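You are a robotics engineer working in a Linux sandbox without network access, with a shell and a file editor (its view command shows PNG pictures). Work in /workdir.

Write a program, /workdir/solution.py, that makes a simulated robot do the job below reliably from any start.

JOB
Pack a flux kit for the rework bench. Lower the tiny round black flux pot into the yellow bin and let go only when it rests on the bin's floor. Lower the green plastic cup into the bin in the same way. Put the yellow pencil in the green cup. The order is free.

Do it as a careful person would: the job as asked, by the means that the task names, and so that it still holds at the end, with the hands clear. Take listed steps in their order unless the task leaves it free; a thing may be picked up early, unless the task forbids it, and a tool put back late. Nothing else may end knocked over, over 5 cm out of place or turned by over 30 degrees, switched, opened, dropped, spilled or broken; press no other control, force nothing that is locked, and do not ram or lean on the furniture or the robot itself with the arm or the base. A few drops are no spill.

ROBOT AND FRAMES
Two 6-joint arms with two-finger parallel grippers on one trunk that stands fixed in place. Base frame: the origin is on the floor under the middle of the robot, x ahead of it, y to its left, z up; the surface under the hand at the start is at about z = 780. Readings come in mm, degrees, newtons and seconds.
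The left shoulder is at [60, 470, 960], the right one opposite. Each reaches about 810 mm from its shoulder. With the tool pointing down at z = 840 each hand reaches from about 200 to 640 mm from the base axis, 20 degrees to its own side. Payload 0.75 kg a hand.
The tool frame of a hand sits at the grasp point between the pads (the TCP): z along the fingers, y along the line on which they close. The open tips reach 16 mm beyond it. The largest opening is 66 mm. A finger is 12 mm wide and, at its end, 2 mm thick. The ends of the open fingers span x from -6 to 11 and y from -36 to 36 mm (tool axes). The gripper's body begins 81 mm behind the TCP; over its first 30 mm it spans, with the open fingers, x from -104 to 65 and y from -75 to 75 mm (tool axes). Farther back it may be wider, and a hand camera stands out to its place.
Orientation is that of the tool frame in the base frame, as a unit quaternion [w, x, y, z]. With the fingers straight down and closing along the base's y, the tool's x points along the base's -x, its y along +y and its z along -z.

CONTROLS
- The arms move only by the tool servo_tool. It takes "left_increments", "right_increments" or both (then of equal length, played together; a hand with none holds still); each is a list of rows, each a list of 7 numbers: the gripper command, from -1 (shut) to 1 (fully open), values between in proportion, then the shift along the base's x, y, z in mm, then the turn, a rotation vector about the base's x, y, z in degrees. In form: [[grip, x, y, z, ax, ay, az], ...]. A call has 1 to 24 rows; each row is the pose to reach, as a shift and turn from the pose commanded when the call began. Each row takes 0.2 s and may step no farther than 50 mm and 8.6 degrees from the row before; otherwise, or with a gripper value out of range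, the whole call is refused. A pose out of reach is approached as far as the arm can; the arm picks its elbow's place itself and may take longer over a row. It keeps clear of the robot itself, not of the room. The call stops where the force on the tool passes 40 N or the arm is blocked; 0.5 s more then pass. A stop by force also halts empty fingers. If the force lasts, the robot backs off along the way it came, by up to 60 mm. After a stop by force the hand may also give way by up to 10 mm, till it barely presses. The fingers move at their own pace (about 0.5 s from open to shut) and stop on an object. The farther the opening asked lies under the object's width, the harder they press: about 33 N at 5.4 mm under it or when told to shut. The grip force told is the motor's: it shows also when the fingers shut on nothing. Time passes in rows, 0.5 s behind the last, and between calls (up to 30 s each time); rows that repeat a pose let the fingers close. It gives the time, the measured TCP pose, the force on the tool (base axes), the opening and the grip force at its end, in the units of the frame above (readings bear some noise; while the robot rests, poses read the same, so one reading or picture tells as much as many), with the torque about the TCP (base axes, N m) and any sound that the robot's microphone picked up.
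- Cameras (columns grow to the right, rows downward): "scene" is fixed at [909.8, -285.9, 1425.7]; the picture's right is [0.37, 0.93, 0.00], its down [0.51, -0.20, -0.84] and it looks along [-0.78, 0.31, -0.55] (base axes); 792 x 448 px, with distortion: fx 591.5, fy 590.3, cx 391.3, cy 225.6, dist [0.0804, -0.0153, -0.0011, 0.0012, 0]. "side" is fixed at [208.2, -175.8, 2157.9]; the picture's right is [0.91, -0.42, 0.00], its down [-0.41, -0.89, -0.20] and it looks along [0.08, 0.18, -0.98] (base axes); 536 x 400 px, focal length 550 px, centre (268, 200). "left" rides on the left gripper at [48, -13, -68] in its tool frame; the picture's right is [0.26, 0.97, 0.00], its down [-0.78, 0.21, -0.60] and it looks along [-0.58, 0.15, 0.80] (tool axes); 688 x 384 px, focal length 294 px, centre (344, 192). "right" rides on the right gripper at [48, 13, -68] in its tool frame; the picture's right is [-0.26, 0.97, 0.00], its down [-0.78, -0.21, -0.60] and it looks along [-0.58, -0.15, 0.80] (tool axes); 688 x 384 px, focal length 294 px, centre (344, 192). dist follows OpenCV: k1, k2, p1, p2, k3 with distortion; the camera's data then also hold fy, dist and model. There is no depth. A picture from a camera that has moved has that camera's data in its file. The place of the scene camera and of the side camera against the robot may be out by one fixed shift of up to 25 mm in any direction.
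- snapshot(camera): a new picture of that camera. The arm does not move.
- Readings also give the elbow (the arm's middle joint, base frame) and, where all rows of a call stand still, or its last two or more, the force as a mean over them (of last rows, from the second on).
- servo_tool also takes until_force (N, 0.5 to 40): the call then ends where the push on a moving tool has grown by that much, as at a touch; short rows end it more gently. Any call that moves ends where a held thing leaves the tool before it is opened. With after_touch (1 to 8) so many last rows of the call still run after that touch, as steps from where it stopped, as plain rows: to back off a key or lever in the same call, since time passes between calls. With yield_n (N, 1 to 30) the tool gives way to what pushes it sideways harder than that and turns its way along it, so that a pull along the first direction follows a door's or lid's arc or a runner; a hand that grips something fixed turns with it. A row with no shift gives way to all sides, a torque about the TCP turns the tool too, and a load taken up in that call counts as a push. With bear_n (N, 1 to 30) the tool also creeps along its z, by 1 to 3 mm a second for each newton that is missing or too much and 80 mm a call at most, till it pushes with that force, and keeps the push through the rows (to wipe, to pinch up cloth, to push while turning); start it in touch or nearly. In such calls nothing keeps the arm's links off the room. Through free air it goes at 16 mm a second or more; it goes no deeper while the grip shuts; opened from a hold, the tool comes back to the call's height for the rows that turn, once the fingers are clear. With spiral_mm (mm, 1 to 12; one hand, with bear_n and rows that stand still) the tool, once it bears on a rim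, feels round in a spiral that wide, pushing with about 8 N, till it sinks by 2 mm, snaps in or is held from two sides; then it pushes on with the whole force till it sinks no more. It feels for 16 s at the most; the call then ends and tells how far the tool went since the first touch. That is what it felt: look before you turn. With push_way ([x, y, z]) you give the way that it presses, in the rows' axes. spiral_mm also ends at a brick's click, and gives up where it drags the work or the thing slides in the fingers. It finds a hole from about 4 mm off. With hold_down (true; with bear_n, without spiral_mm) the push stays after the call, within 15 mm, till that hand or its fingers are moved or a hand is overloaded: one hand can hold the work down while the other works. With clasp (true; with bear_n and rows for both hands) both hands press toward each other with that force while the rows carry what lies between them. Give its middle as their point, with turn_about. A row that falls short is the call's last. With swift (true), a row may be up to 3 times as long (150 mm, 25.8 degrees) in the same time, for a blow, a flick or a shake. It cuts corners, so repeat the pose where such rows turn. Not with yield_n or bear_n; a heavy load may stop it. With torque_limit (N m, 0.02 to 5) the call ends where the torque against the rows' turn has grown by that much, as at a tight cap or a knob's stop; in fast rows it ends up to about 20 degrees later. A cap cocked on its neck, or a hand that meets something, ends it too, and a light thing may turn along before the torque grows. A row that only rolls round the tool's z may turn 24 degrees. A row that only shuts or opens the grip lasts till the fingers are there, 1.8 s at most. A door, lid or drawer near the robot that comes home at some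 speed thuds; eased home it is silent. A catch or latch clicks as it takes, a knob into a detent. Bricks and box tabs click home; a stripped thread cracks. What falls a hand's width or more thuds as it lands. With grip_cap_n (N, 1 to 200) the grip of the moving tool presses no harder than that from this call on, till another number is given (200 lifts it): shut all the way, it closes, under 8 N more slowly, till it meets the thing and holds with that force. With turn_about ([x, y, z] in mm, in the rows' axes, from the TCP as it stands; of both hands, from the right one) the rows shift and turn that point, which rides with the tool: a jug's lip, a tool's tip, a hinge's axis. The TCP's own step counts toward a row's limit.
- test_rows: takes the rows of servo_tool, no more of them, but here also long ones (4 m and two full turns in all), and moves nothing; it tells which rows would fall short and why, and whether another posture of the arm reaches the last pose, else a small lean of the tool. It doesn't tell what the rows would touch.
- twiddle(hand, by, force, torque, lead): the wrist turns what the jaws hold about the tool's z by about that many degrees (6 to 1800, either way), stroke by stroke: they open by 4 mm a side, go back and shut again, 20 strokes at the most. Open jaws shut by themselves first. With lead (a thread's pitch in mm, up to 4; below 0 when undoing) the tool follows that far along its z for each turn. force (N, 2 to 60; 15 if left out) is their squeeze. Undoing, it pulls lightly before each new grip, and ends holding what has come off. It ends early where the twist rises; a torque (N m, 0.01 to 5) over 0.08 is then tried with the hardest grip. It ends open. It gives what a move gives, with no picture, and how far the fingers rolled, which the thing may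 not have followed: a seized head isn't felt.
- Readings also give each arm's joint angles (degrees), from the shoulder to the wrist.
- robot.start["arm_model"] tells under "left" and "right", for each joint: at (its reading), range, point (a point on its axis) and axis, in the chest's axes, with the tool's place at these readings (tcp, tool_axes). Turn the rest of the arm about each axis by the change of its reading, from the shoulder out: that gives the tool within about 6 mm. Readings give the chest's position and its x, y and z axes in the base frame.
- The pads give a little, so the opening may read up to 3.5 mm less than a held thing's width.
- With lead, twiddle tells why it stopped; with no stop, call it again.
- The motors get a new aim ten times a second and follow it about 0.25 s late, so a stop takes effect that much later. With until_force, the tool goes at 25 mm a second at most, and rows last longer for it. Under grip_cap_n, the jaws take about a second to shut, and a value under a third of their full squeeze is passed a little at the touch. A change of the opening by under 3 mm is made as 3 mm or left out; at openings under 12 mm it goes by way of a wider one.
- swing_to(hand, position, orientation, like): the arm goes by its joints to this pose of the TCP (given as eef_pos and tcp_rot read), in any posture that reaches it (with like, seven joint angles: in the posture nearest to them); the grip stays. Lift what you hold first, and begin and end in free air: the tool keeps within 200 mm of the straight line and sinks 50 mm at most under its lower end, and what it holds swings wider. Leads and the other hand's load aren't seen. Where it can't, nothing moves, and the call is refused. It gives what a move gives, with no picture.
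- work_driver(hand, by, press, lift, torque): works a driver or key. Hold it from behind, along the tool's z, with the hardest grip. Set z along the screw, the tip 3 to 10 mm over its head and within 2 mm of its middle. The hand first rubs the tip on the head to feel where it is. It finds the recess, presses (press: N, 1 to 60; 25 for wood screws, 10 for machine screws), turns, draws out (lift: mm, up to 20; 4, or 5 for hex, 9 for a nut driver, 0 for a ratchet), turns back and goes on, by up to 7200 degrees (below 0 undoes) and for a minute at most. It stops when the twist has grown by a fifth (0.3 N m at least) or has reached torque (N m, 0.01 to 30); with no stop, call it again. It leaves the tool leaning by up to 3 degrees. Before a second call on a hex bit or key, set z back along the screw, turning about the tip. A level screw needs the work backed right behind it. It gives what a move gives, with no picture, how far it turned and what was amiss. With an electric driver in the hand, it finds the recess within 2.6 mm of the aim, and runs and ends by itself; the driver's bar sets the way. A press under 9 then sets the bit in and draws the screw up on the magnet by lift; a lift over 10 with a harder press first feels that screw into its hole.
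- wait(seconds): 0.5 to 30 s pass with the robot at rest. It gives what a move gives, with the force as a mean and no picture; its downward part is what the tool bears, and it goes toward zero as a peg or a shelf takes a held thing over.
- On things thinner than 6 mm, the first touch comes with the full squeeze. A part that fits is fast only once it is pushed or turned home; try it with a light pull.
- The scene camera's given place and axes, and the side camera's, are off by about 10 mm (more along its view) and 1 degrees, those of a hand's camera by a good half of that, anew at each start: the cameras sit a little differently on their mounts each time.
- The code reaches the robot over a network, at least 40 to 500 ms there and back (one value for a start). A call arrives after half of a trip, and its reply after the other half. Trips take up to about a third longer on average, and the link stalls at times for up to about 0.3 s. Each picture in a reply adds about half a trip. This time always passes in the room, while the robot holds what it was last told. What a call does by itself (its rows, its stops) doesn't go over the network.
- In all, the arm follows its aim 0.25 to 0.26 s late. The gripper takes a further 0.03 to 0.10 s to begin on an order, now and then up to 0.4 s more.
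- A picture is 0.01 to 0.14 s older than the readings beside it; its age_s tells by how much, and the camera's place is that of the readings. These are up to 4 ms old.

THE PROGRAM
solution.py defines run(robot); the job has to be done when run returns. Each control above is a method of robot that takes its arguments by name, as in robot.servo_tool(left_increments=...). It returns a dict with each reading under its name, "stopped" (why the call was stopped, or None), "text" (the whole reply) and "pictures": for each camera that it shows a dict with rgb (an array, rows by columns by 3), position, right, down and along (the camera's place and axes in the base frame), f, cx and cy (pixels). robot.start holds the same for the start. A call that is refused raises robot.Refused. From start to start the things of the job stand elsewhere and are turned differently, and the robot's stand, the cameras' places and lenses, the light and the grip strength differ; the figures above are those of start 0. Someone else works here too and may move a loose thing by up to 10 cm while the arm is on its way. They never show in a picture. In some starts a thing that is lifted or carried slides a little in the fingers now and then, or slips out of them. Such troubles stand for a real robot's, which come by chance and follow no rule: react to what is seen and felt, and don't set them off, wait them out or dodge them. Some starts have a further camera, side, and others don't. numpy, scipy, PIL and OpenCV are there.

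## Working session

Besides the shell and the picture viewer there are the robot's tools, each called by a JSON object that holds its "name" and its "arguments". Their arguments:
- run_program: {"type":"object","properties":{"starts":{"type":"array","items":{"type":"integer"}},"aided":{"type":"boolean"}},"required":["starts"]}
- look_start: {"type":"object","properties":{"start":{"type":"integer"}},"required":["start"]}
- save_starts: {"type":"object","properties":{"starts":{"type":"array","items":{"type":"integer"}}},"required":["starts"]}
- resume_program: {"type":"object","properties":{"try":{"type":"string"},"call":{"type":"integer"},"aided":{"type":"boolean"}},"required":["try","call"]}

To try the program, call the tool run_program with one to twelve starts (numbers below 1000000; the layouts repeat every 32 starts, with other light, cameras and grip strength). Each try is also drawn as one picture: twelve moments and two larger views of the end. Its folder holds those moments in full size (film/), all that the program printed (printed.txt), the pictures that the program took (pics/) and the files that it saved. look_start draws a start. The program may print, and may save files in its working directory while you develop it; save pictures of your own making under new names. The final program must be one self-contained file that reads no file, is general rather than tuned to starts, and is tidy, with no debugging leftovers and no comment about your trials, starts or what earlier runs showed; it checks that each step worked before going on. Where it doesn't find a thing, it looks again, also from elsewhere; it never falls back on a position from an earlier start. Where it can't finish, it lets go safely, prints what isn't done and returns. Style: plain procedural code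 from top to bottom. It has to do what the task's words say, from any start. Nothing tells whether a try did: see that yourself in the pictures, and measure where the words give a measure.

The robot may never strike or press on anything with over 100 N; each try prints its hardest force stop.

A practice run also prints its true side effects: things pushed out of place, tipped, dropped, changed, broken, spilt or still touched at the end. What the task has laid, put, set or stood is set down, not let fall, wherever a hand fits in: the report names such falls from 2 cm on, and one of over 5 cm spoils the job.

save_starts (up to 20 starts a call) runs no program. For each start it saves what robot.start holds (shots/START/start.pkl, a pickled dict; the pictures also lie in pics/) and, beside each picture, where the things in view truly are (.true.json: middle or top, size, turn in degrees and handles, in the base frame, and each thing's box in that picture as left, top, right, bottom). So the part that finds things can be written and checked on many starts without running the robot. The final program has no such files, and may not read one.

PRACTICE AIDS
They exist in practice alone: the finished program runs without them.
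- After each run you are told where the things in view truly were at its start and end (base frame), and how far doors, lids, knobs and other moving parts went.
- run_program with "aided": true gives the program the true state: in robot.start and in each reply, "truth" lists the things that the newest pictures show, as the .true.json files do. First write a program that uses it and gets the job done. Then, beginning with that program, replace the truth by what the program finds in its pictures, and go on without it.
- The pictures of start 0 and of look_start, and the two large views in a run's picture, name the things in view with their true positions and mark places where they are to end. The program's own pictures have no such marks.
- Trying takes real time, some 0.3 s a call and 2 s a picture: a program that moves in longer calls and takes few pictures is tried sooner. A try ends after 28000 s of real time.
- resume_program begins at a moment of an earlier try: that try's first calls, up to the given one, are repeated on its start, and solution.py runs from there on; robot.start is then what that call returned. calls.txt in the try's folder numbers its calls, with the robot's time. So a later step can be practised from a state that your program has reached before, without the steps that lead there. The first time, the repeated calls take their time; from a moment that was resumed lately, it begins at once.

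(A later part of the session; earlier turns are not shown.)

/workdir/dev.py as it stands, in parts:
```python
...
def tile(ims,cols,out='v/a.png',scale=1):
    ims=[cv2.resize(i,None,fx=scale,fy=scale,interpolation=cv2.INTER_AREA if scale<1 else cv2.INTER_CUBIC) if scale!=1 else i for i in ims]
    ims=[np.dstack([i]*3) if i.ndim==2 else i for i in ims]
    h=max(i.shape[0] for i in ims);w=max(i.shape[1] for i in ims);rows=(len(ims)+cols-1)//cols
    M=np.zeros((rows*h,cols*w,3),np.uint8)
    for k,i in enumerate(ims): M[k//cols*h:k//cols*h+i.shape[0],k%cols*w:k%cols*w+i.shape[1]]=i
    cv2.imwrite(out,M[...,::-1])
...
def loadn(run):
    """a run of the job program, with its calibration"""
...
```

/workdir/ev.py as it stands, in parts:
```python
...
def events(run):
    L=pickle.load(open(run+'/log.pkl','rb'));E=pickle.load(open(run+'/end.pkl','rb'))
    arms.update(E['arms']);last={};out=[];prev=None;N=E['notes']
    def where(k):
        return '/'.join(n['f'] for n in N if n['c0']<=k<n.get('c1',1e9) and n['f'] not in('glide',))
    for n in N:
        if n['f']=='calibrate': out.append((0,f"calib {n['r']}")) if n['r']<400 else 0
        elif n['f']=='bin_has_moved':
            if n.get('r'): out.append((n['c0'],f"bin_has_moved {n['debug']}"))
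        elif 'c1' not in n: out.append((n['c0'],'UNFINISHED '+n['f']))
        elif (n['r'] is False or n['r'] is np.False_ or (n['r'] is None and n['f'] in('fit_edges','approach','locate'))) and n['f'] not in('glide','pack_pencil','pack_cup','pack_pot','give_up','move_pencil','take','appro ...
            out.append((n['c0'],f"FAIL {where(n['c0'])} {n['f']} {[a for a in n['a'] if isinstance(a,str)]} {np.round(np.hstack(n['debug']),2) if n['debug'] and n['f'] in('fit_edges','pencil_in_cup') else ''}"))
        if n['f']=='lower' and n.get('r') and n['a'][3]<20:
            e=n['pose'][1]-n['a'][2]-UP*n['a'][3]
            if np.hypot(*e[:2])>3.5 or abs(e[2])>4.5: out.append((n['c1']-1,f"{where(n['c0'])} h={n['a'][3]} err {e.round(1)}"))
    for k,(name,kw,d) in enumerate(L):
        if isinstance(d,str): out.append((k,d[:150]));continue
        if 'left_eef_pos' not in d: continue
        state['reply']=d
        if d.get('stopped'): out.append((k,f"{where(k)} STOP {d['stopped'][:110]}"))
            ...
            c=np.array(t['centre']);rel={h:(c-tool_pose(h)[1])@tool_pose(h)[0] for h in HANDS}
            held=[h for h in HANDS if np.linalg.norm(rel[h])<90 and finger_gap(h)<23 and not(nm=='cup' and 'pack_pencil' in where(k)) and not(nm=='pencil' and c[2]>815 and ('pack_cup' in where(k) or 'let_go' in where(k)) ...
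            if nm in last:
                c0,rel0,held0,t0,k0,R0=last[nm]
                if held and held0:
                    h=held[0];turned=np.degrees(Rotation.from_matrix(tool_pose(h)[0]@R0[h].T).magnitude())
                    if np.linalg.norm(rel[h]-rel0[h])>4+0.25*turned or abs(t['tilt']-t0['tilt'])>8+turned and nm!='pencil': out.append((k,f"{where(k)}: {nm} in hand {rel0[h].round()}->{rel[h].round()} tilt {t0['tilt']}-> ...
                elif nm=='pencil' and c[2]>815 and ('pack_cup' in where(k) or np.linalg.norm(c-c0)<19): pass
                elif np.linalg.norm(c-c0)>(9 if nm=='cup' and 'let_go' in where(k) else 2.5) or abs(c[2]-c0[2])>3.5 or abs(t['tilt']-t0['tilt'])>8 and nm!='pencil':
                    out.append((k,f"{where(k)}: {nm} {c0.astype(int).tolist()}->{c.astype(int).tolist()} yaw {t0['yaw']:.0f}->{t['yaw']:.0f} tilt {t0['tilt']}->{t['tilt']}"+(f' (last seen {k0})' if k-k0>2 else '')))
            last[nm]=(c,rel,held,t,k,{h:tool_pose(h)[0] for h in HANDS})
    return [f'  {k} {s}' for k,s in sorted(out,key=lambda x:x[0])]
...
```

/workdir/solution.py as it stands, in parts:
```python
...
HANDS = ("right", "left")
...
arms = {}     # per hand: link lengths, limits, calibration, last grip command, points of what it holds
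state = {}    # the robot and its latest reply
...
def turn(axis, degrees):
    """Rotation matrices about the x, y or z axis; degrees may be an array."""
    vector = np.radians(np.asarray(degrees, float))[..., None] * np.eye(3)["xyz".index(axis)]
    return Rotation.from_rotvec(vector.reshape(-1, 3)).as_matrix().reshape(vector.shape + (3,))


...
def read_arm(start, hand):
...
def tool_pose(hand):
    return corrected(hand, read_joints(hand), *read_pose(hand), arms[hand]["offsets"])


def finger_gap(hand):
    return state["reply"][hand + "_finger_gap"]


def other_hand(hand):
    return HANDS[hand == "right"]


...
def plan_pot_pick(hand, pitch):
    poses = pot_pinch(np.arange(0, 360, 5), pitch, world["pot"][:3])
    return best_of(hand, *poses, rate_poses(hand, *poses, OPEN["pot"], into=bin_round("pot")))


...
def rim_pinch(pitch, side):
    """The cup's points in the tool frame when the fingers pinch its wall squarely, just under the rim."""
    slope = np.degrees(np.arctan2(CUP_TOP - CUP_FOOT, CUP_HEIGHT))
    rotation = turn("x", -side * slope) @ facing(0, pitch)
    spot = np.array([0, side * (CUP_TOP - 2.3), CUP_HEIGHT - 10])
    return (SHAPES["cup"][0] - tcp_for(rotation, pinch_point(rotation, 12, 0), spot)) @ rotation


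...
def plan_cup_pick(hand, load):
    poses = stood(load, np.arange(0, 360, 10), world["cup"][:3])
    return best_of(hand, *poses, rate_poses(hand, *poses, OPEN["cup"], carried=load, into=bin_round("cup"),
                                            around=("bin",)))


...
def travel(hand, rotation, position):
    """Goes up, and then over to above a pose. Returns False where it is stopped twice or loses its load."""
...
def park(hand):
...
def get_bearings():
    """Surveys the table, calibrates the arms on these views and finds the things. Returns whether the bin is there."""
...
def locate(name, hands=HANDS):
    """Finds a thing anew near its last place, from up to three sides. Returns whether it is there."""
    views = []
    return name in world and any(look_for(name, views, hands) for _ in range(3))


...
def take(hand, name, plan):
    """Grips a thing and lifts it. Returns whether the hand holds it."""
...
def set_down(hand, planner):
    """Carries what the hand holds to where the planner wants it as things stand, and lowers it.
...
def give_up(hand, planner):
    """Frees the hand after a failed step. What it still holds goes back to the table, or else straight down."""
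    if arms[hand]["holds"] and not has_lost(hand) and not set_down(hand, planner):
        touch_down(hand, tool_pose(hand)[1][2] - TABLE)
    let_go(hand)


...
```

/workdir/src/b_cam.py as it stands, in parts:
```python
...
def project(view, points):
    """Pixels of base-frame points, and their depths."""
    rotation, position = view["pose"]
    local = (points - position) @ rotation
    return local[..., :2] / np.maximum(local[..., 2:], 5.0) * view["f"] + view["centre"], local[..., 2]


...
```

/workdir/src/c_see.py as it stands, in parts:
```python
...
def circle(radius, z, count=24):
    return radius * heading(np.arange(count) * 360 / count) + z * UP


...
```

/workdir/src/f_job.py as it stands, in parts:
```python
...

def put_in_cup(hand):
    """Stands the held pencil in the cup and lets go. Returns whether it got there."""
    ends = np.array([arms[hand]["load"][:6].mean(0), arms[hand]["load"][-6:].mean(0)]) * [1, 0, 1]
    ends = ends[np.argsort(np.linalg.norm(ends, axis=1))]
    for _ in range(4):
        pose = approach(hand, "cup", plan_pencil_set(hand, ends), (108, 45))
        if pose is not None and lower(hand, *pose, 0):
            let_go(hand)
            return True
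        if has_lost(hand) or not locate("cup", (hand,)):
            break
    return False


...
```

```bash
cd /workdir && for s in 17 35 38 5 33 36 18 9; do echo "$s: $(grep -E '^[0-9]+ cap' runs/016_start$s/printed.txt | awk '{printf "%s%s/%s ", ($3==7?"g":"F"), $5, substr($6,1,1)}')"; done; head -4 runs/016_start17/printed.txt | cut -c1-230; grep -h -E 'LOST|missed' runs/016_start{38,5,33,36,18,9}/printed.txt | cut -c1-230; head -5 runs/016_start36/printed.txt | cut -c1-200
```

```text
17: F0/O g0/m F40/O g40/L F40/L g40/O F40/L g40/O F40/O g0/L F0/O g0/O F0/O g0/O F0/L 
35: g50/O F50/O g50/O F50/O g50/L F40/O 
38: F17/O g15/O F17/O g15/O F15/O g15/O F15/O g15/O F15/O g15/O F15/O g15/O F15/O g15/O F15/O g0/O F0/O g0/O 
5: g40/O F40/O g40/O F40/O g40/O F40/O g40/O F40/O g40/O F40/O g40/O F40/O g40/O F40/O g40/O F40/O g40/O F40/O 
33: g50/O F50/O g50/O F50/O g50/O F50/O g50/O F50/O g50/O F50/O g50/O F50/O g50/O F50/O g50/O F50/O g50/O F50/O 
36: F45/m g50/O F50/O g50/O F50/O g50/O F50/O g50/O F50/O g50/O F50/O g50/O F50/O g50/O F50/O g45/O F45/O g45/O 
18: g0/m F16/O g16/m F16/O g8/O F8/O g8/O F8/O g0/O F0/O g40/L F45/m g0/O F0/O g0/O F0/O 
9: F50/O g50/O F50/O g50/O F50/O g50/O F50/O g50/O F50/O g50/O F50/O g50/O F50/O g50/O F50/O g50/O F50/O g50/O 
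0 cap 200 pitch 0 OK [267. 307.] (6.1, 26.2, ([265.0, 314.0, 947.0], 3, [943.0, 952.0])) (6.1, ([268.0, 311.0, 944.0], 3, [938.0, 949.0])) ([265.0, 311.0, 784.0], 0, [780.0, 787.0]) 
1 cap 7 pitch 0 missed [268. 306.] (33.0, 0.1, ([333.0, 361.0, 784.0], 0, [780.0, 787.0])) (33.0, ([333.0, 361.0, 784.0], 0, [780.0, 787.0])) ([333.0, 361.0, 784.0], 0, [780.0, 787.0]) ([333.0, 361.0, 784.0], 0, [780.0, 787.0])
2 cap 200 pitch 40 OK [338. 356.] (6.1, 25.9, ([333.0, 362.0, 944.0], 2, [939.0, 949.0])) (6.1, ([336.0, 359.0, 939.0], 4, [932.0, 945.0])) ([333.0, 361.0, 784.0], 0, [780.0, 787.0]) 
3 cap 7 pitch 40 LOST [337. 356.] (0.9, 0.0, ([317.0, 353.0, 784.0], 60, [779.0, 789.0])) (0.9, ([317.0, 353.0, 784.0], 60, [779.0, 789.0])) ([317.0, 353.0, 784.0], 60, [779.0, 789.0]) ([317.0, 353.0, 784.0], 60, [779.0, 789.0])
0 cap 200 pitch 45 missed [371. 307.] (34.0, 0.1, ([448.0, 256.0, 784.0], 0, [780.0, 787.0])) (34.0, ([448.0, 256.0, 784.0], 0, [780.0, 787.0])) ([448.0, 256.0, 784.0], 0, [780.0, 787.0]) ([448.0, 256.0, 784.0], 0, [780.0, 787.0])
0 cap 7 pitch 0 missed [545. 172.] (35.1, 0.1, ([599.0, 168.0, 784.0], 0, [780.0, 787.0])) (35.1, ([599.0, 168.0, 784.0], 0, [780.0, 787.0])) ([599.0, 168.0, 784.0], 0, [780.0, 787.0]) ([599.0, 168.0, 784.0], 0, [780.0, 787.0])
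2 cap 7 pitch 16 missed [593. 174.] (34.0, 0.1, ([598.0, 169.0, 784.0], 60, [779.0, 789.0])) (34.0, ([598.0, 169.0, 784.0], 60, [779.0, 789.0])) ([598.0, 169.0, 784.0], 60, [779.0, 789.0]) ([598.0, 169.0, 784.0], 60, [779.0, 789.0
10 cap 7 pitch 40 LOST [552. 208.] (5.0, 4.2, ([556.0, 211.0, 956.0], 62, [951.0, 960.0])) (5.0, ([556.0, 213.0, 934.0], 60, [929.0, 939.0])) ([560.0, 212.0, 784.0], 120, [779.0, 789.0]) ([560.0, 212.0, 784.0], 120, [779.0, 789.0]
11 cap 200 pitch 45 missed [557. 215.] (33.8, 0.2, ([571.0, 229.0, 784.0], 120, [779.0, 789.0])) (33.8, ([571.0, 229.0, 784.0], 120, [779.0, 789.0])) ([571.0, 229.0, 784.0], 120, [779.0, 789.0]) ([571.0, 229.0, 784.0], 120, [779.0
  print(k,'cap',cap,'pitch',round(np.degrees(np.arccos(-plan[1][2,2]))),'OK' if ok else 'LOST' if held else 'missed',p0.round(),a,b,c,_truth() if not ok else '')
    print(k,'cap',cap,'pitch',round(np.degrees(np.arccos(-plan[1][2,2]))),'OK' if ok else 'LOST' if held else 'missed',p0.round(),a,b,c,_truth() if not ok else '')
0 cap 200 pitch 45 missed [371. 307.] (34.0, 0.1, ([448.0, 256.0, 784.0], 0, [780.0, 787.0])) (34.0, ([448.0, 256.0, 784.0], 0, [780.0, 787.0])) ([448.0, 256.0, 784.0], 0, [780.0, 787.0]) ([448.0, 256
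1 cap 7 pitch 50 OK [451. 257.] (6.5, 18.8, ([451.0, 258.0, 945.0], 1, [941.0, 949.0])) (6.5, ([456.0, 254.0, 943.0], 1, [940.0, 947.0])) ([445.0, 257.0, 784.0], 0, [780.0, 787.0]) 
2 cap 200 pitch 50 OK [446. 258.] (6.2, 23.8, ([445.0, 256.0, 946.0], 1, [943.0, 950.0])) (6.2, ([452.0, 252.0, 943.0], 1, [939.0, 946.0])) ([441.0, 255.0, 784.0], 0, [780.0, 787.0]) 
3 cap 7 pitch 50 OK [443. 256.] (6.8, 6.6, ([441.0, 253.0, 947.0], 1, [943.0, 951.0])) (6.2, ([447.0, 250.0, 943.0], 29, [938.0, 949.0])) ([440.0, 257.0, 784.0], 0, [780.0, 787.0]) 
4 cap 200 pitch 50 OK [441. 258.] (6.2, 23.5, ([440.0, 258.0, 941.0], 11, [929.0, 952.0])) (6.2, ([445.0, 254.0, 938.0], 11, [926.0, 950.0])) ([439.0, 257.0, 784.0], 0, [780.0, 787.0]) 
```

```bash
cd /workdir && cat > exptail2.py <<'EOF'

def _truth(name):
    T=state['reply'].get('truth') or [];T=T['things'] if isinstance(T,dict) else T
    p=[t for t in T if t['name'].split()[-1]==name]
    return p[0] if p else None
def _rel(hand,name):
    t=_truth(name)
    return None if t is None else (round(tool_pose(hand)[1][2]-t['centre'][2]),t['tilt'],finger_gap(hand))
def run(robot):
    state.update(robot=robot, reply=robot.start, surveys=0, blocked=[], put=set())
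    arms.update({hand: read_arm(robot.start, hand) for hand in HANDS})
    globals()['check_bin']=lambda hand:True
    get_bearings()
    for name,hand in (('pot','right'),('cup','left')):
      park(other_hand(hand));out=[]
      for k in range(12):
        if not locate(name,(hand,)): print('not found');break
        state['blocked']=[]
        plan=plan_pot_pick(hand,-22) if name=='pot' else max((plan_cup_pick(hand,rim_pinch(-15,s)) for s in (1,-1)),key=lambda p:p[0])
        ok=take(hand,name,plan);a=_rel(hand,name);held=arms[hand]['holds']
        if ok:
            R,p=tool_pose(hand)
            ok=travel(hand,turn('z',20)@R,p+[30,-90,0]) and travel(hand,R,p)
        b=_rel(hand,name)
        if ok: ok=set_down(hand,lambda:plan)
        if not ok: give_up(hand,lambda:plan)
        out.append(f"{'OK' if ok else 'LOST' if held else 'missed'}{a}{b}{_truth(name) if not ok else ''}".replace(' ',''))
      print(name,' '.join(out))
EOF
cat src/*.py exptail2.py > solution.py; python -c "import solution"
```

```text
(no output)
```

{"name": "run_program", "arguments": {"starts": [17,35,38], "aided": true}}

```text
start 17: the program ran to its end; ended at 2088 s after 1397 calls; force stops 0; side effects: none; picture: runs/017_start17/film.png
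truly, at the start (base frame, mm): flux pot middle [457.0, -254.0, 789.0], turned 146.0 degrees; parts bin middle [329.0, -33.0, 843.0], turned -51.0 degrees; plastic cup middle [391.0, 160.0, 833.0], turned -60.0 degrees; pencil middle [263.0, 311.0, 784.0], turned 149.0 degrees; glue box middle [320.0, -368.0, 789.0], turned -90.0 degrees; build list middle [560.0, 43.0, 780.0], its own corners [[518.0, 155.0, 780.0], [489.0, -53.0, 780.0], [603.0, -69.0, 780.0], [632.0, 139.0, 780.0]], 100% lying open
truly, at the end (base frame, mm): flux pot middle [438.0, -253.0, 789.0], turned 141.0 degrees; parts bin middle [331.0, -62.0, 843.0], turned -55.0 degrees; plastic cup middle [362.0, 92.0, 833.0], turned -53.0 degrees; pencil middle [263.0, 311.0, 784.0], turned 149.0 degrees; build list middle [560.0, 43.0, 780.0], its own corners [[518.0, 155.0, 780.0], [489.0, -53.0, 780.0], [603.0, -69.0, 780.0], [632.0, 139.0, 780.0]], 100% lying open; wristwatch middle [671.0, 148.0, 802.0], turned -90.0 degrees; glue box middle [320.0, -368.0, 789.0], turned -90.0 degrees; test jig erase button middle [584.0, 391.0, 821.0], slid to -0.0 (shut 0.0, open 2.0); first part of the holed strap middle [694.0, 122.0, 796.0], turned to 0.3 degrees (shut -40.0, open 40.0); second part of the stud strap middle [702.0, 195.0, 791.0], turned to -0.1 degrees (shut -40.0, open 40.0); third part of the stud strap middle [725.0, 195.0, 789.0], turned to 0.1 degrees (shut -40.0, open 40.0); last part of the holed strap middle [731.0, 179.0, 790.0], turned to -0.0 degrees (shut -40.0, open 40.0); case back middle [530.0, -470.0, 785.0], turned -90.0 degrees; smudged case back middle [530.0, -518.0, 785.0], turned -90.0 degrees; circuit board middle [535.0, -405.0, 790.0], turned -55.0 degrees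; circuit board middle [741.0, 103.0, 795.0], turned -90.0 degrees
truly, parts that move: test jig erase button slides from 0 (shut) to 2 (open) mm: -0 at the start, -0 to -0 on the way, -0 at the end; top gift box lid turns from 0 (shut) to 150 (open) degrees: -0 at the start, -0 to -0 on the way, -0 at the end; middle gift box lid turns from 0 (shut) to 150 (open) degrees: -0 at the start, -0 to -0 on the way, -0 at the end; bottom gift box lid turns from 0 (shut) to 150 (open) degrees: -0 at the start, -0 to -0 on the way, -0 at the end; test jig power switch slides from 0 (shut) to 12 (open) mm: 0 at the start, 0 to 0 on the way, 0 at the end; test jig clamp turns from 0 (shut) to 100 (open) degrees: -0 at the start, -0 to -0 on the way, -0 at the end; second part of the stud strap turns from -40 (shut) to 40 (open) degrees: -0.1 at the start, -0.1 to -0.1 on the way, -0.1 at the end; test jig test button slides from 0 (shut) to 2 (open) mm: -0 at the start, -0 to -0 on the way, -0 at the end
pot OK(14,1,19.1)(14,3,19.1) OK(16,1,19.1)(17,1,19.1) OK(18,2,19.1)(18,3,19.1) OK(17,0,19.1)(17,2,19.1) OK(14,2,19.1)(15,4,19.1) OK(15,1,19.1)(14,3,19.1) OK(16,2,19.1)(11,3,19.1) OK(16,2,19.1)(16,3,19.1) OK(15,1,19.1)(15,3,19.1) OK(17,1,19.1)(17,3,19.1) OK(18,2,19.1)(17,4,19.1) OK(21,2,19.1)(21,4,19.1)
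cup OK(45,2,2.2)(46,5,1.9) OK(43,5,2.2)(43,4,2.2) OK(48,7,1.9)(48,7,1.9) OK(43,5,2.2)(44,4,2.2) OK(45,4,2.2)(46,3,2.2) OK(44,4,2.4)(44,3,2.2) OK(45,2,3.1)(47,4,2.7) OK(44,5,2.2)(45,5,2.2) OK(45,3,3.4)(46,3,3.4) OK(45,4,2.2)(46,3,2.2) OK(46,2,2.9)(46,4,2.5) OK(45,2,3.3)(45,5,2.9)

start 35: the program ran to its end; ended at 1705 s after 1328 calls; force stops 0; side effects: none; picture: runs/017_start35/film.png
truly, at the start (base frame, mm): flux pot middle [320.0, -306.0, 789.0], turned 156.0 degrees; parts bin middle [415.0, -122.0, 843.0], turned 159.0 degrees; plastic cup middle [438.0, 100.0, 833.0], turned 49.0 degrees; pencil middle [303.0, 350.0, 784.0], turned 57.0 degrees
truly, at the end (base frame, mm): flux pot middle [315.0, -401.0, 789.0], turned 165.0 degrees; parts bin middle [415.0, -122.0, 843.0], turned 159.0 degrees; plastic cup middle [446.0, 68.0, 833.0], turned 43.0 degrees; pencil middle [303.0, 350.0, 784.0], turned 57.0 degrees; build list middle [610.0, -7.0, 780.0], its own corners [[568.0, 105.0, 780.0], [539.0, -103.0, 780.0], [653.0, -119.0, 780.0], [682.0, 89.0, 780.0]], 100% lying open; wristwatch middle [721.0, 98.0, 802.0], turned -90.0 degrees; glue box middle [370.0, -418.0, 789.0], turned -90.0 degrees; first part of the stud strap middle [732.0, 134.0, 796.0], turned to -0.3 degrees (shut -40.0, open 40.0); test jig erase button middle [634.0, 341.0, 821.0], slid to -0.0 (shut 0.0, open 2.0); first part of the holed strap middle [744.0, 73.0, 796.0], turned to 0.3 degrees (shut -40.0, open 40.0); test jig power switch middle [595.0, 391.0, 827.0], slid to 0.0 (shut 0.0, open 12.0); second part of the stud strap middle [752.0, 145.0, 791.0], turned to -0.1 degrees (shut -40.0, open 40.0); second part of the holed strap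 middle [764.0, 83.0, 792.0], turned to 0.4 degrees (shut -40.0, open 40.0); test jig test button middle [634.0, 385.0, 821.0], slid to -0.0 (shut 0.0, open 2.0); third part of the stud strap middle [775.0, 145.0, 789.0], turned to 0.1 degrees (shut -40.0, open 40.0); last part of the holed strap middle [781.0, 130.0, 790.0], turned to -0.0 degrees (shut -40.0, open 40.0)
truly, parts that move: test jig power switch slides from 0 (shut) to 12 (open) mm: 0 at the start, 0 to 0 on the way, 0 at the end; top gift box lid turns from 0 (shut) to 150 (open) degrees: -0 at the start, -0 to -0 on the way, -0 at the end; middle gift box lid turns from 0 (shut) to 150 (open) degrees: -0 at the start, -0 to -0 on the way, -0 at the end; bottom gift box lid turns from 0 (shut) to 150 (open) degrees: -0 at the start, -0 to -0 on the way, -0 at the end; test jig test button slides from 0 (shut) to 2 (open) mm: -0 at the start, -0 to -0 on the way, -0 at the end; test jig flash button slides from 0 (shut) to 2 (open) mm: -0 at the start, -0 to -0 on the way, -0 at the end; test jig erase button slides from 0 (shut) to 2 (open) mm: -0 at the start, -0 to -0 on the way, -0 at the end; test jig clamp turns from 0 (shut) to 100 (open) degrees: -0 at the start, -0 to -0 on the way, -0 at the end
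pot OK(18,2,18.9)(18,2,19.2) OK(17,2,19.2)(17,3,19.2) missed(66,0,45.9)(66,0,45.9){'name':'fluxpot','centre':[321.0,-387.0,789.0],'size':[21.0,21.0,18.0],'yaw':161.0,'tilt':0,'foot_top_z':[780.0,798.0]} OK(16,2,18.9)(16,3,19.2) OK(15,2,18.9)(15,3,18.9) OK(17,2,19.2)(16,3,19.2) OK(16,2,19.2)(16,3,19.2) OK(15,3,18.9)(15,4,18.9) OK(16,2,19.2)(16,3,19.2) OK(16,2,19.2)(17,4,19.2) OK(17,2,18.9)(17,3,18.9) OK(17,2,19.2)(17,3,19.2)
cup OK(44,4,3.0)(45,3,3.0) OK(43,2,3.0)(44,2,2.7) OK(45,2,2.7)(46,1,2.7) OK(44,4,2.2)(48,7,1.9) OK(45,3,3.5)(46,2,3.5) OK(47,1,3.0)(48,2,3.0) OK(45,1,3.0)(47,1,3.0) OK(46,1,3.0)(47,1,3.0) OK(46,1,2.7)(48,2,2.7) OK(45,4,2.4)(46,3,2.4) OK(45,3,2.4)(46,1,2.2) OK(46,2,2.4)(47,4,1.9)

start 38: the program ran to its end; ended at 1983 s after 1350 calls; force stops 0; side effects: none; picture: runs/017_start38/film.png
truly, at the start (base frame, mm): flux pot middle [313.0, -256.0, 789.0], turned -45.0 degrees; parts bin middle [304.0, -102.0, 843.0], turned -1.0 degrees; plastic cup middle [292.0, 91.0, 833.0], turned 44.0 degrees; pencil middle [250.0, 331.0, 784.0], turned 112.0 degrees; test jig power switch middle [545.0, 341.0, 827.0], slid to 0.0 (shut 0.0, open 12.0); test jig erase button middle [584.0, 291.0, 821.0], slid to -0.0 (shut 0.0, open 2.0); build list middle [560.0, -57.0, 780.0], its own corners [[518.0, 55.0, 780.0], [489.0, -153.0, 780.0], [603.0, -169.0, 780.0], [632.0, 39.0, 780.0]], 100% lying open; test jig test button middle [584.0, 335.0, 821.0], slid to -0.0 (shut 0.0, open 2.0)
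truly, at the end (base frame, mm): flux pot middle [286.0, -284.0, 789.0], turned -43.0 degrees; parts bin middle [361.0, -104.0, 843.0], turned -2.0 degrees; plastic cup middle [271.0, 35.0, 834.0], turned 49.0 degrees; pencil middle [250.0, 331.0, 784.0], turned 112.0 degrees; glue box middle [320.0, -468.0, 789.0], turned -90.0 degrees; build list middle [560.0, -57.0, 780.0], its own corners [[518.0, 55.0, 780.0], [489.0, -153.0, 780.0], [603.0, -169.0, 780.0], [632.0, 39.0, 780.0]], 100% lying open; wristwatch middle [671.0, 48.0, 802.0], turned -90.0 degrees; circuit board middle [535.0, -505.0, 790.0], turned -55.0 degrees; circuit board middle [540.0, -450.0, 790.0], turned -90.0 degrees; open watch head middle [535.0, -505.0, 789.0], turned -90.0 degrees; open watch head middle [540.0, -450.0, 789.0], turned -90.0 degrees; case back middle [530.0, -570.0, 785.0], turned -90.0 degrees; first part of the holed strap middle [694.0, 22.0, 796.0], turned to 0.3 degrees (shut -40.0, open 40.0)
truly, parts that move: test jig power switch slides from 0 (shut) to 12 (open) mm: 0 at the start, 0 to 0 on the way, 0 at the end; test jig erase button slides from 0 (shut) to 2 (open) mm: -0 at the start, -0 to -0 on the way, -0 at the end; test jig test button slides from 0 (shut) to 2 (open) mm: -0 at the start, -0 to -0 on the way, -0 at the end; charger power switch slides from 0 (shut) to 12 (open) mm: 0 at the start, 0 to 0 on the way, 0 at the end; test jig flash button slides from 0 (shut) to 2 (open) mm: -0 at the start, -0 to -0 on the way, -0 at the end; top gift box lid turns from 0 (shut) to 150 (open) degrees: -0 at the start, -0 to -0 on the way, -0 at the end; middle gift box lid turns from 0 (shut) to 150 (open) degrees: -0 at the start, -0 to -0 on the way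, -0 at the end; bottom gift box lid turns from 0 (shut) to 150 (open) degrees: -0 at the start, -0 to -0 on the way, -0 at the end
pot OK(17,2,18.9)(17,4,18.9) OK(17,2,19.1)(18,4,19.1) OK(17,1,18.9)(17,3,19.1) OK(16,2,18.9)(17,2,19.1) OK(17,2,18.9)(17,3,18.9) OK(17,1,18.9)(17,3,18.9) OK(18,2,18.9)(17,4,18.9) OK(18,2,18.9)(21,4,18.9) OK(16,2,19.1)(15,3,19.1) OK(17,2,18.9)(16,3,18.9) OK(17,1,19.1)(17,2,19.1) OK(18,1,19.1)(17,2,19.1)
cup OK(48,1,2.6)(47,7,2.0) OK(47,6,2.0)(48,9,2.0) OK(46,1,2.6)(46,2,2.6) OK(46,1,2.6)(46,2,2.6) OK(45,2,2.4)(46,3,2.4) OK(45,2,2.4)(46,2,2.2) OK(46,3,2.4)(47,2,2.2) OK(46,3,2.2)(48,5,2.0) OK(45,2,2.9)(46,2,2.9) OK(45,1,3.3)(46,1,3.1) OK(43,3,3.3)(45,2,3.3) OK(44,2,3.3)(45,1,3.3)
```

View /workdir/runs/017_start38/film.png

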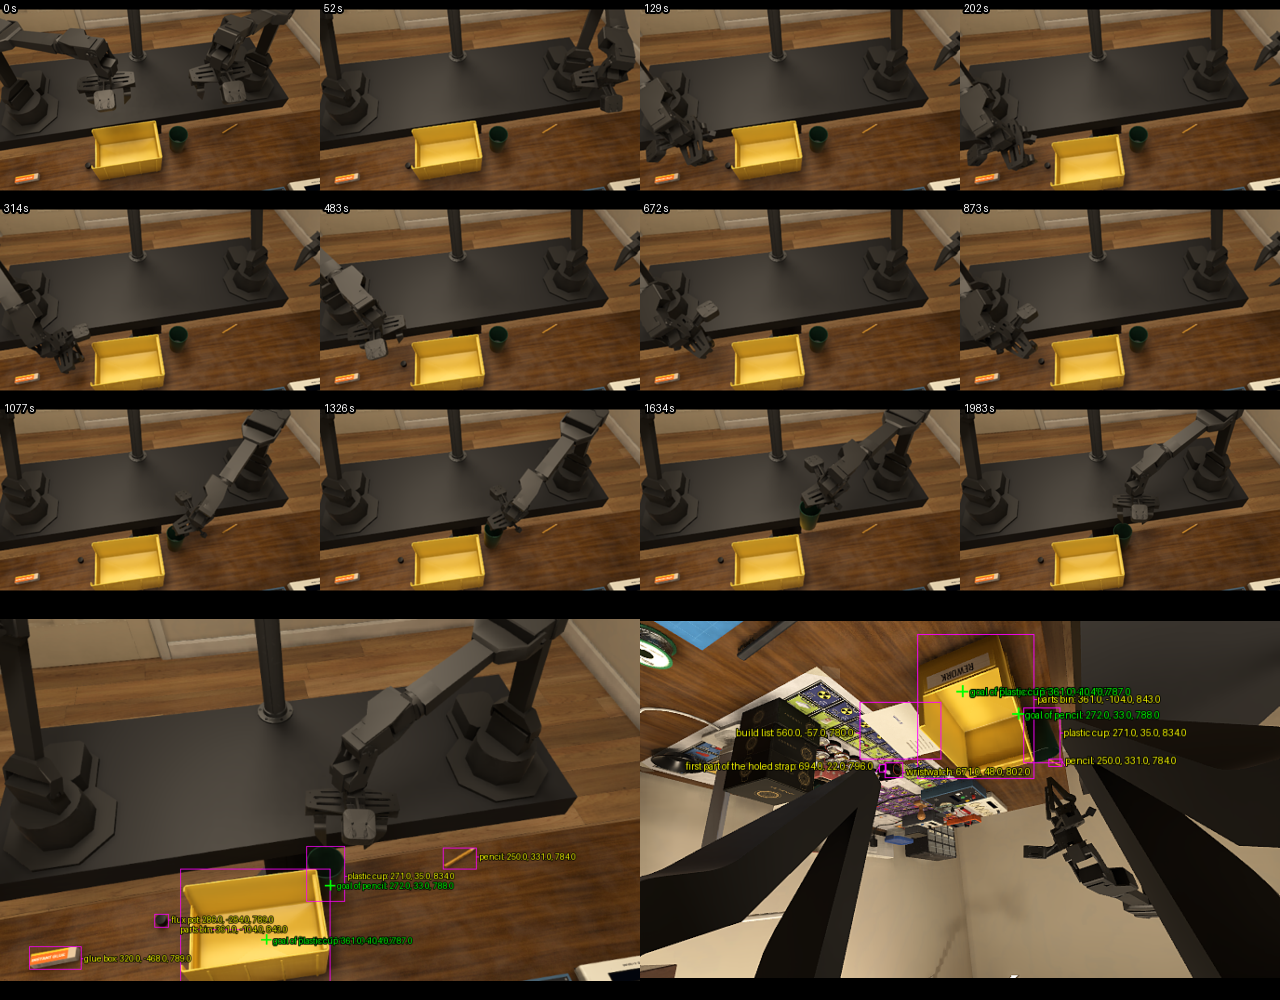

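```bash
cd /workdir && ls runs/017_start38/pics | wc -l; ls runs/017_start38/pics | tail -8; ls runs/017_start38/film
```

```text
260
956_left.json
956_left.png
965_left.json
965_left.png
971_left.json
971_left.png
982_left.json
982_left.png
00_0s.png
01_52s.png
02_129s.png
03_202s.png
04_314s.png
05_483s.png
06_672s.png
07_873s.png
08_1077s.png
09_1326s.png
10_1634s.png
11_1983s.png
```

```bash
cd /workdir && cat > t31.py <<'EOF'
from dev import *
ims=[]
for run in sys.argv[1:]:
    L,E=loadn(run);N=E['notes']
    n=[n for n in N if n['f']=='put_in_cup'][-1]
    load=[m for m in N if m['f']=='take' and m['a'][1]=='pencil'][-1]['load']
    for v in [v for v in views if n['c0']<=v['call']<n['c1']][:2]:
        im=np.clip(v['rgb'].astype(int)*1.4,0,255).astype(np.uint8).copy()
        R,p=v['tool'];ends=np.array([load[:6].mean(0),load[-6:].mean(0)])*[1,0,1]
        for q in project(v,p+ends@R.T)[0]: cv2.circle(im,tuple(int(x) for x in q),3,(255,0,255),1)
        cv2.putText(im,run[4:],(175,20),0,0.6,(255,255,255),2)
        ims.append(im[0:330,170:520])
tile(ims,4)
EOF
python t31.py 012_start36 012_start33 012_start37 012_start18 012_start34 012_start39
```

```text
(no output)
```

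View /workdir/v/a.png

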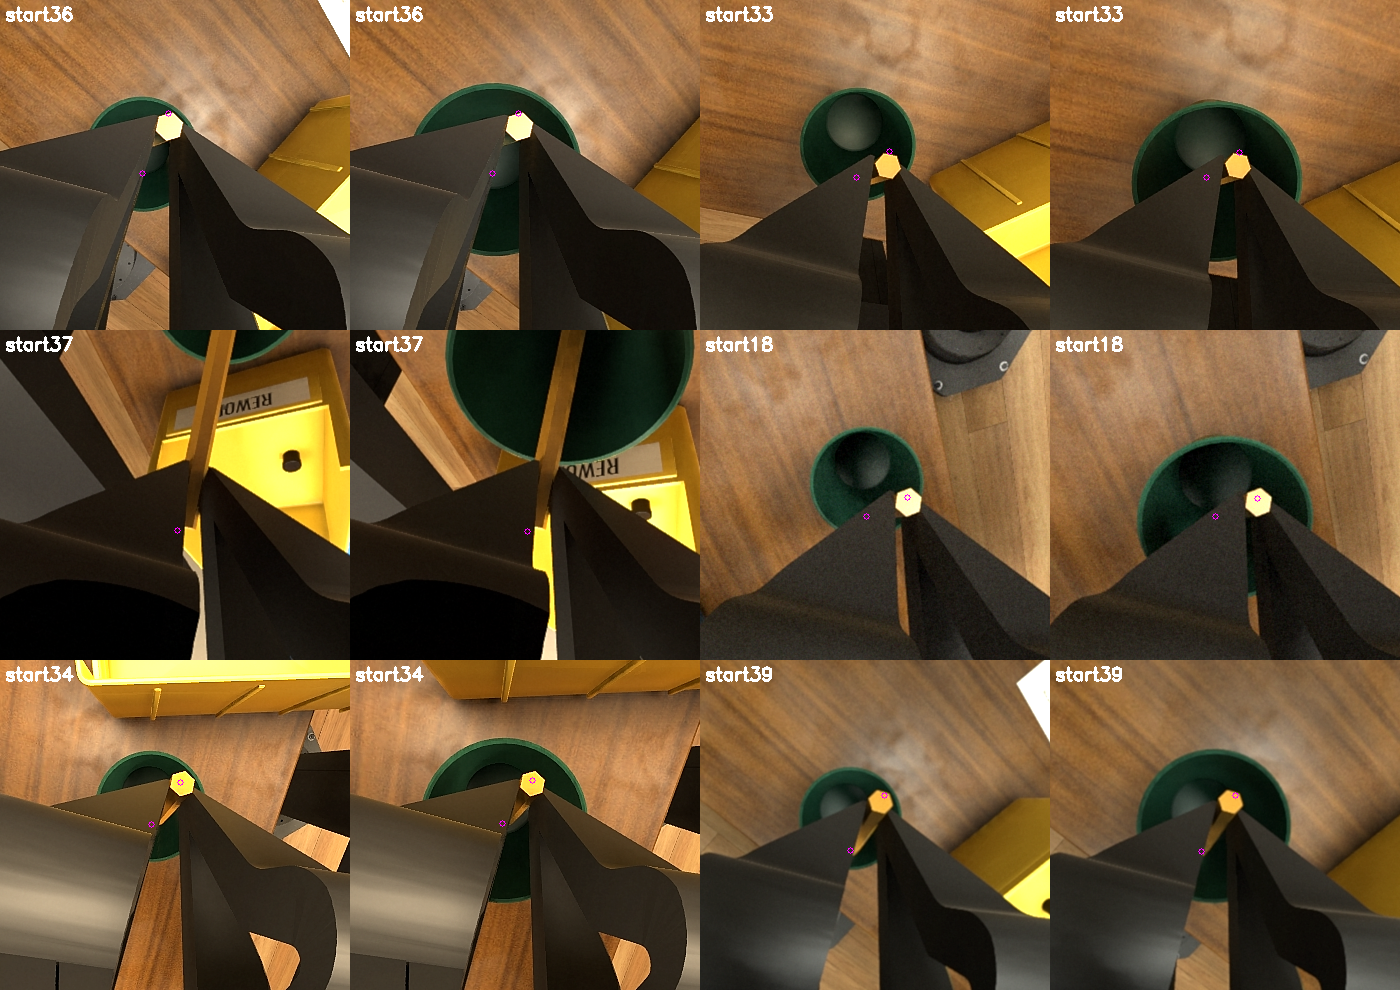

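```bash
cd /workdir && python - <<'EOF'
import re
s=open('ev.py').read()
s=s.replace("n['f'] not in('glide','pack_pencil','pack_cup','pack_pot','give_up','move_pencil','take','approach'):","n['f'] not in('glide','pack_pencil','pack_cup','pack_pot','give_up','move_pencil','take','approach','has_shifted','find') and not(n['f']=='is_packed' and n['c0']==n['c1']):")
s=s.replace("        elif 'c1' not in n:","        elif n['f']=='has_shifted':\n            if n.get('r'): out.append((n['c0'],'cup SHIFTED'))\n        elif 'c1' not in n:")
s=s.replace("elif np.linalg.norm(c-c0)>(9 if nm=='cup' and 'let_go' in where(k) else 2.5)","elif nm=='cup' and 'take/set_gap' in where(k) and np.linalg.norm(c-c0)<9 and t['tilt']<10: pass\n                elif nm=='pencil' and 'put_in_cup/let_go' in where(k) and abs(c[2]-820)<4 and c0[2]<850: pass\n                elif np.linalg.norm(c-c0)>(9 if nm=='cup' and 'let_go' in where(k) else 2.5)")
s=s.replace("return '/'.join(n['f'] for n in N if n['c0']<=k<n.get('c1',1e9) and n['f'] not in('glide',))","return '/'.join(n['f'] for n in N if n['c0']<=k<n.get('c1',1e9) and n['f'] not in('glide','pack'))")
s=s.replace("f\"FAIL {where(n['c0'])} {n['f']}","f\"FAIL {n['f']}")
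open('ev.py','w').write(s)
EOF
python ev.py '012_start16' 012_start35 012_start37
cat > t32.py <<'EOF'
from dev import *
L,E=loadn(sys.argv[1]);lo,hi=int(sys.argv[2]),int(sys.argv[3])
vs=[v for v in views if lo<=v['call']<=hi];print([v['call'] for v in vs])
tile([v['rgb'] for v in vs],3,scale=0.66)
EOF
python t32.py 012_start16 133 157
```

```text
012_start16
  57 FAIL pack ['pot', 'fn'] 
  71 pack_pot/take/approach/lower: pot [312, -285, 789]->[320, -313, 789] yaw 177->173 tilt 0->0
  72 pack_pot/take/approach/lower: pot [320, -313, 789]->[333, -363, 789] yaw 173->170 tilt 0->0
  75 FAIL fit_edges ['pot', 'view20'] [ 0.13 -1.   11.5  -2.4   0.    0.  ]
  102 pack_pot/take/set_gap: pot [333, -363, 789]->[333, -360, 789] yaw 170->169 tilt 0->0
  130 pack_pot/set_down/let_go/rise: pot [442, -10, 793]->[441, -13, 793] yaw -8->-6 tilt 0->0
  133 FAIL is_packed ['pot'] 
  133 FAIL look_for ['pot'] 
  137 FAIL look_for ['pot'] 
  141 FAIL look_for ['pot'] 
  145 FAIL search ['pot'] 
  145 FAIL locate ['pot'] 
  145 FAIL look_for ['pot'] 
  150 FAIL look_for ['pot'] 
  154 FAIL look_for ['pot'] 
012_start35
  153 FAIL put_in_cup ['left'] 
  153 FAIL travel ['left'] 
  153 pack_pencil/put_in_cup/approach/travel STOP stopped in row 9 (left hand): the held thing left the tool; the commanded pose is now the measured one
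  153 ['heard: thud, thud']
  153 pack_pencil/put_in_cup/approach/travel: pencil [302, 352, 951]->[282, 295, 784] yaw 57->125 tilt 1->0
  191 pack_pencil/move_pencil/take/rise: pencil in hand [ 6.  0. 11.]->[ 6. 13. 52.] tilt 0->163 gap 0.0
  192 ['heard: thud']
  192 pack_pencil/move_pencil/give_up/let_go/set_gap: pencil [289, 305, 907]->[342, 340, 784] yaw 126->119 tilt 163->60
  294 cup SHIFTED
012_start37
  232 FAIL look_for ['pot'] 
[136, 140, 144, 149, 153, 157]
```

View /workdir/v/a.png

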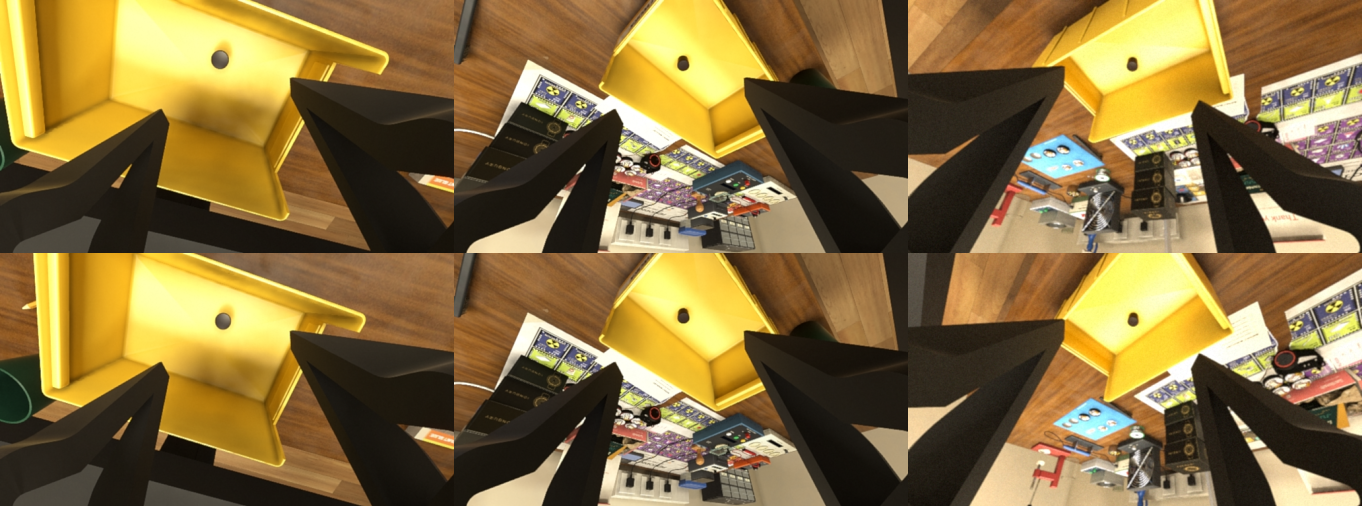

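```bash
cd /workdir && cat ed.py && sed -i '/state\["debug"\]/d' src/c_see.py && python - <<'EOF'
from ed import *
f='c_see'
import glob
print(glob.glob('src/*'))
EOF
```

```text
def sub(f,a,b,cnt=1):
    f='/workdir/src/'+f;s=open(f).read();assert a in s,(f,a);open(f,'w').write(s.replace(a,b) if cnt==0 else s.replace(a,b,cnt))
def cut(f,a,b,new):
    f='/workdir/src/'+f;s=open(f).read();i=s.index(a);j=s.index(b,i) if b else len(s);open(f,'w').write(s[:i]+new+s[j:])
['src/c_see.py', 'src/e_move.py', 'src/f_job.py', 'src/b_cam.py', 'src/a_core.py', 'src/d_plan.py']
```

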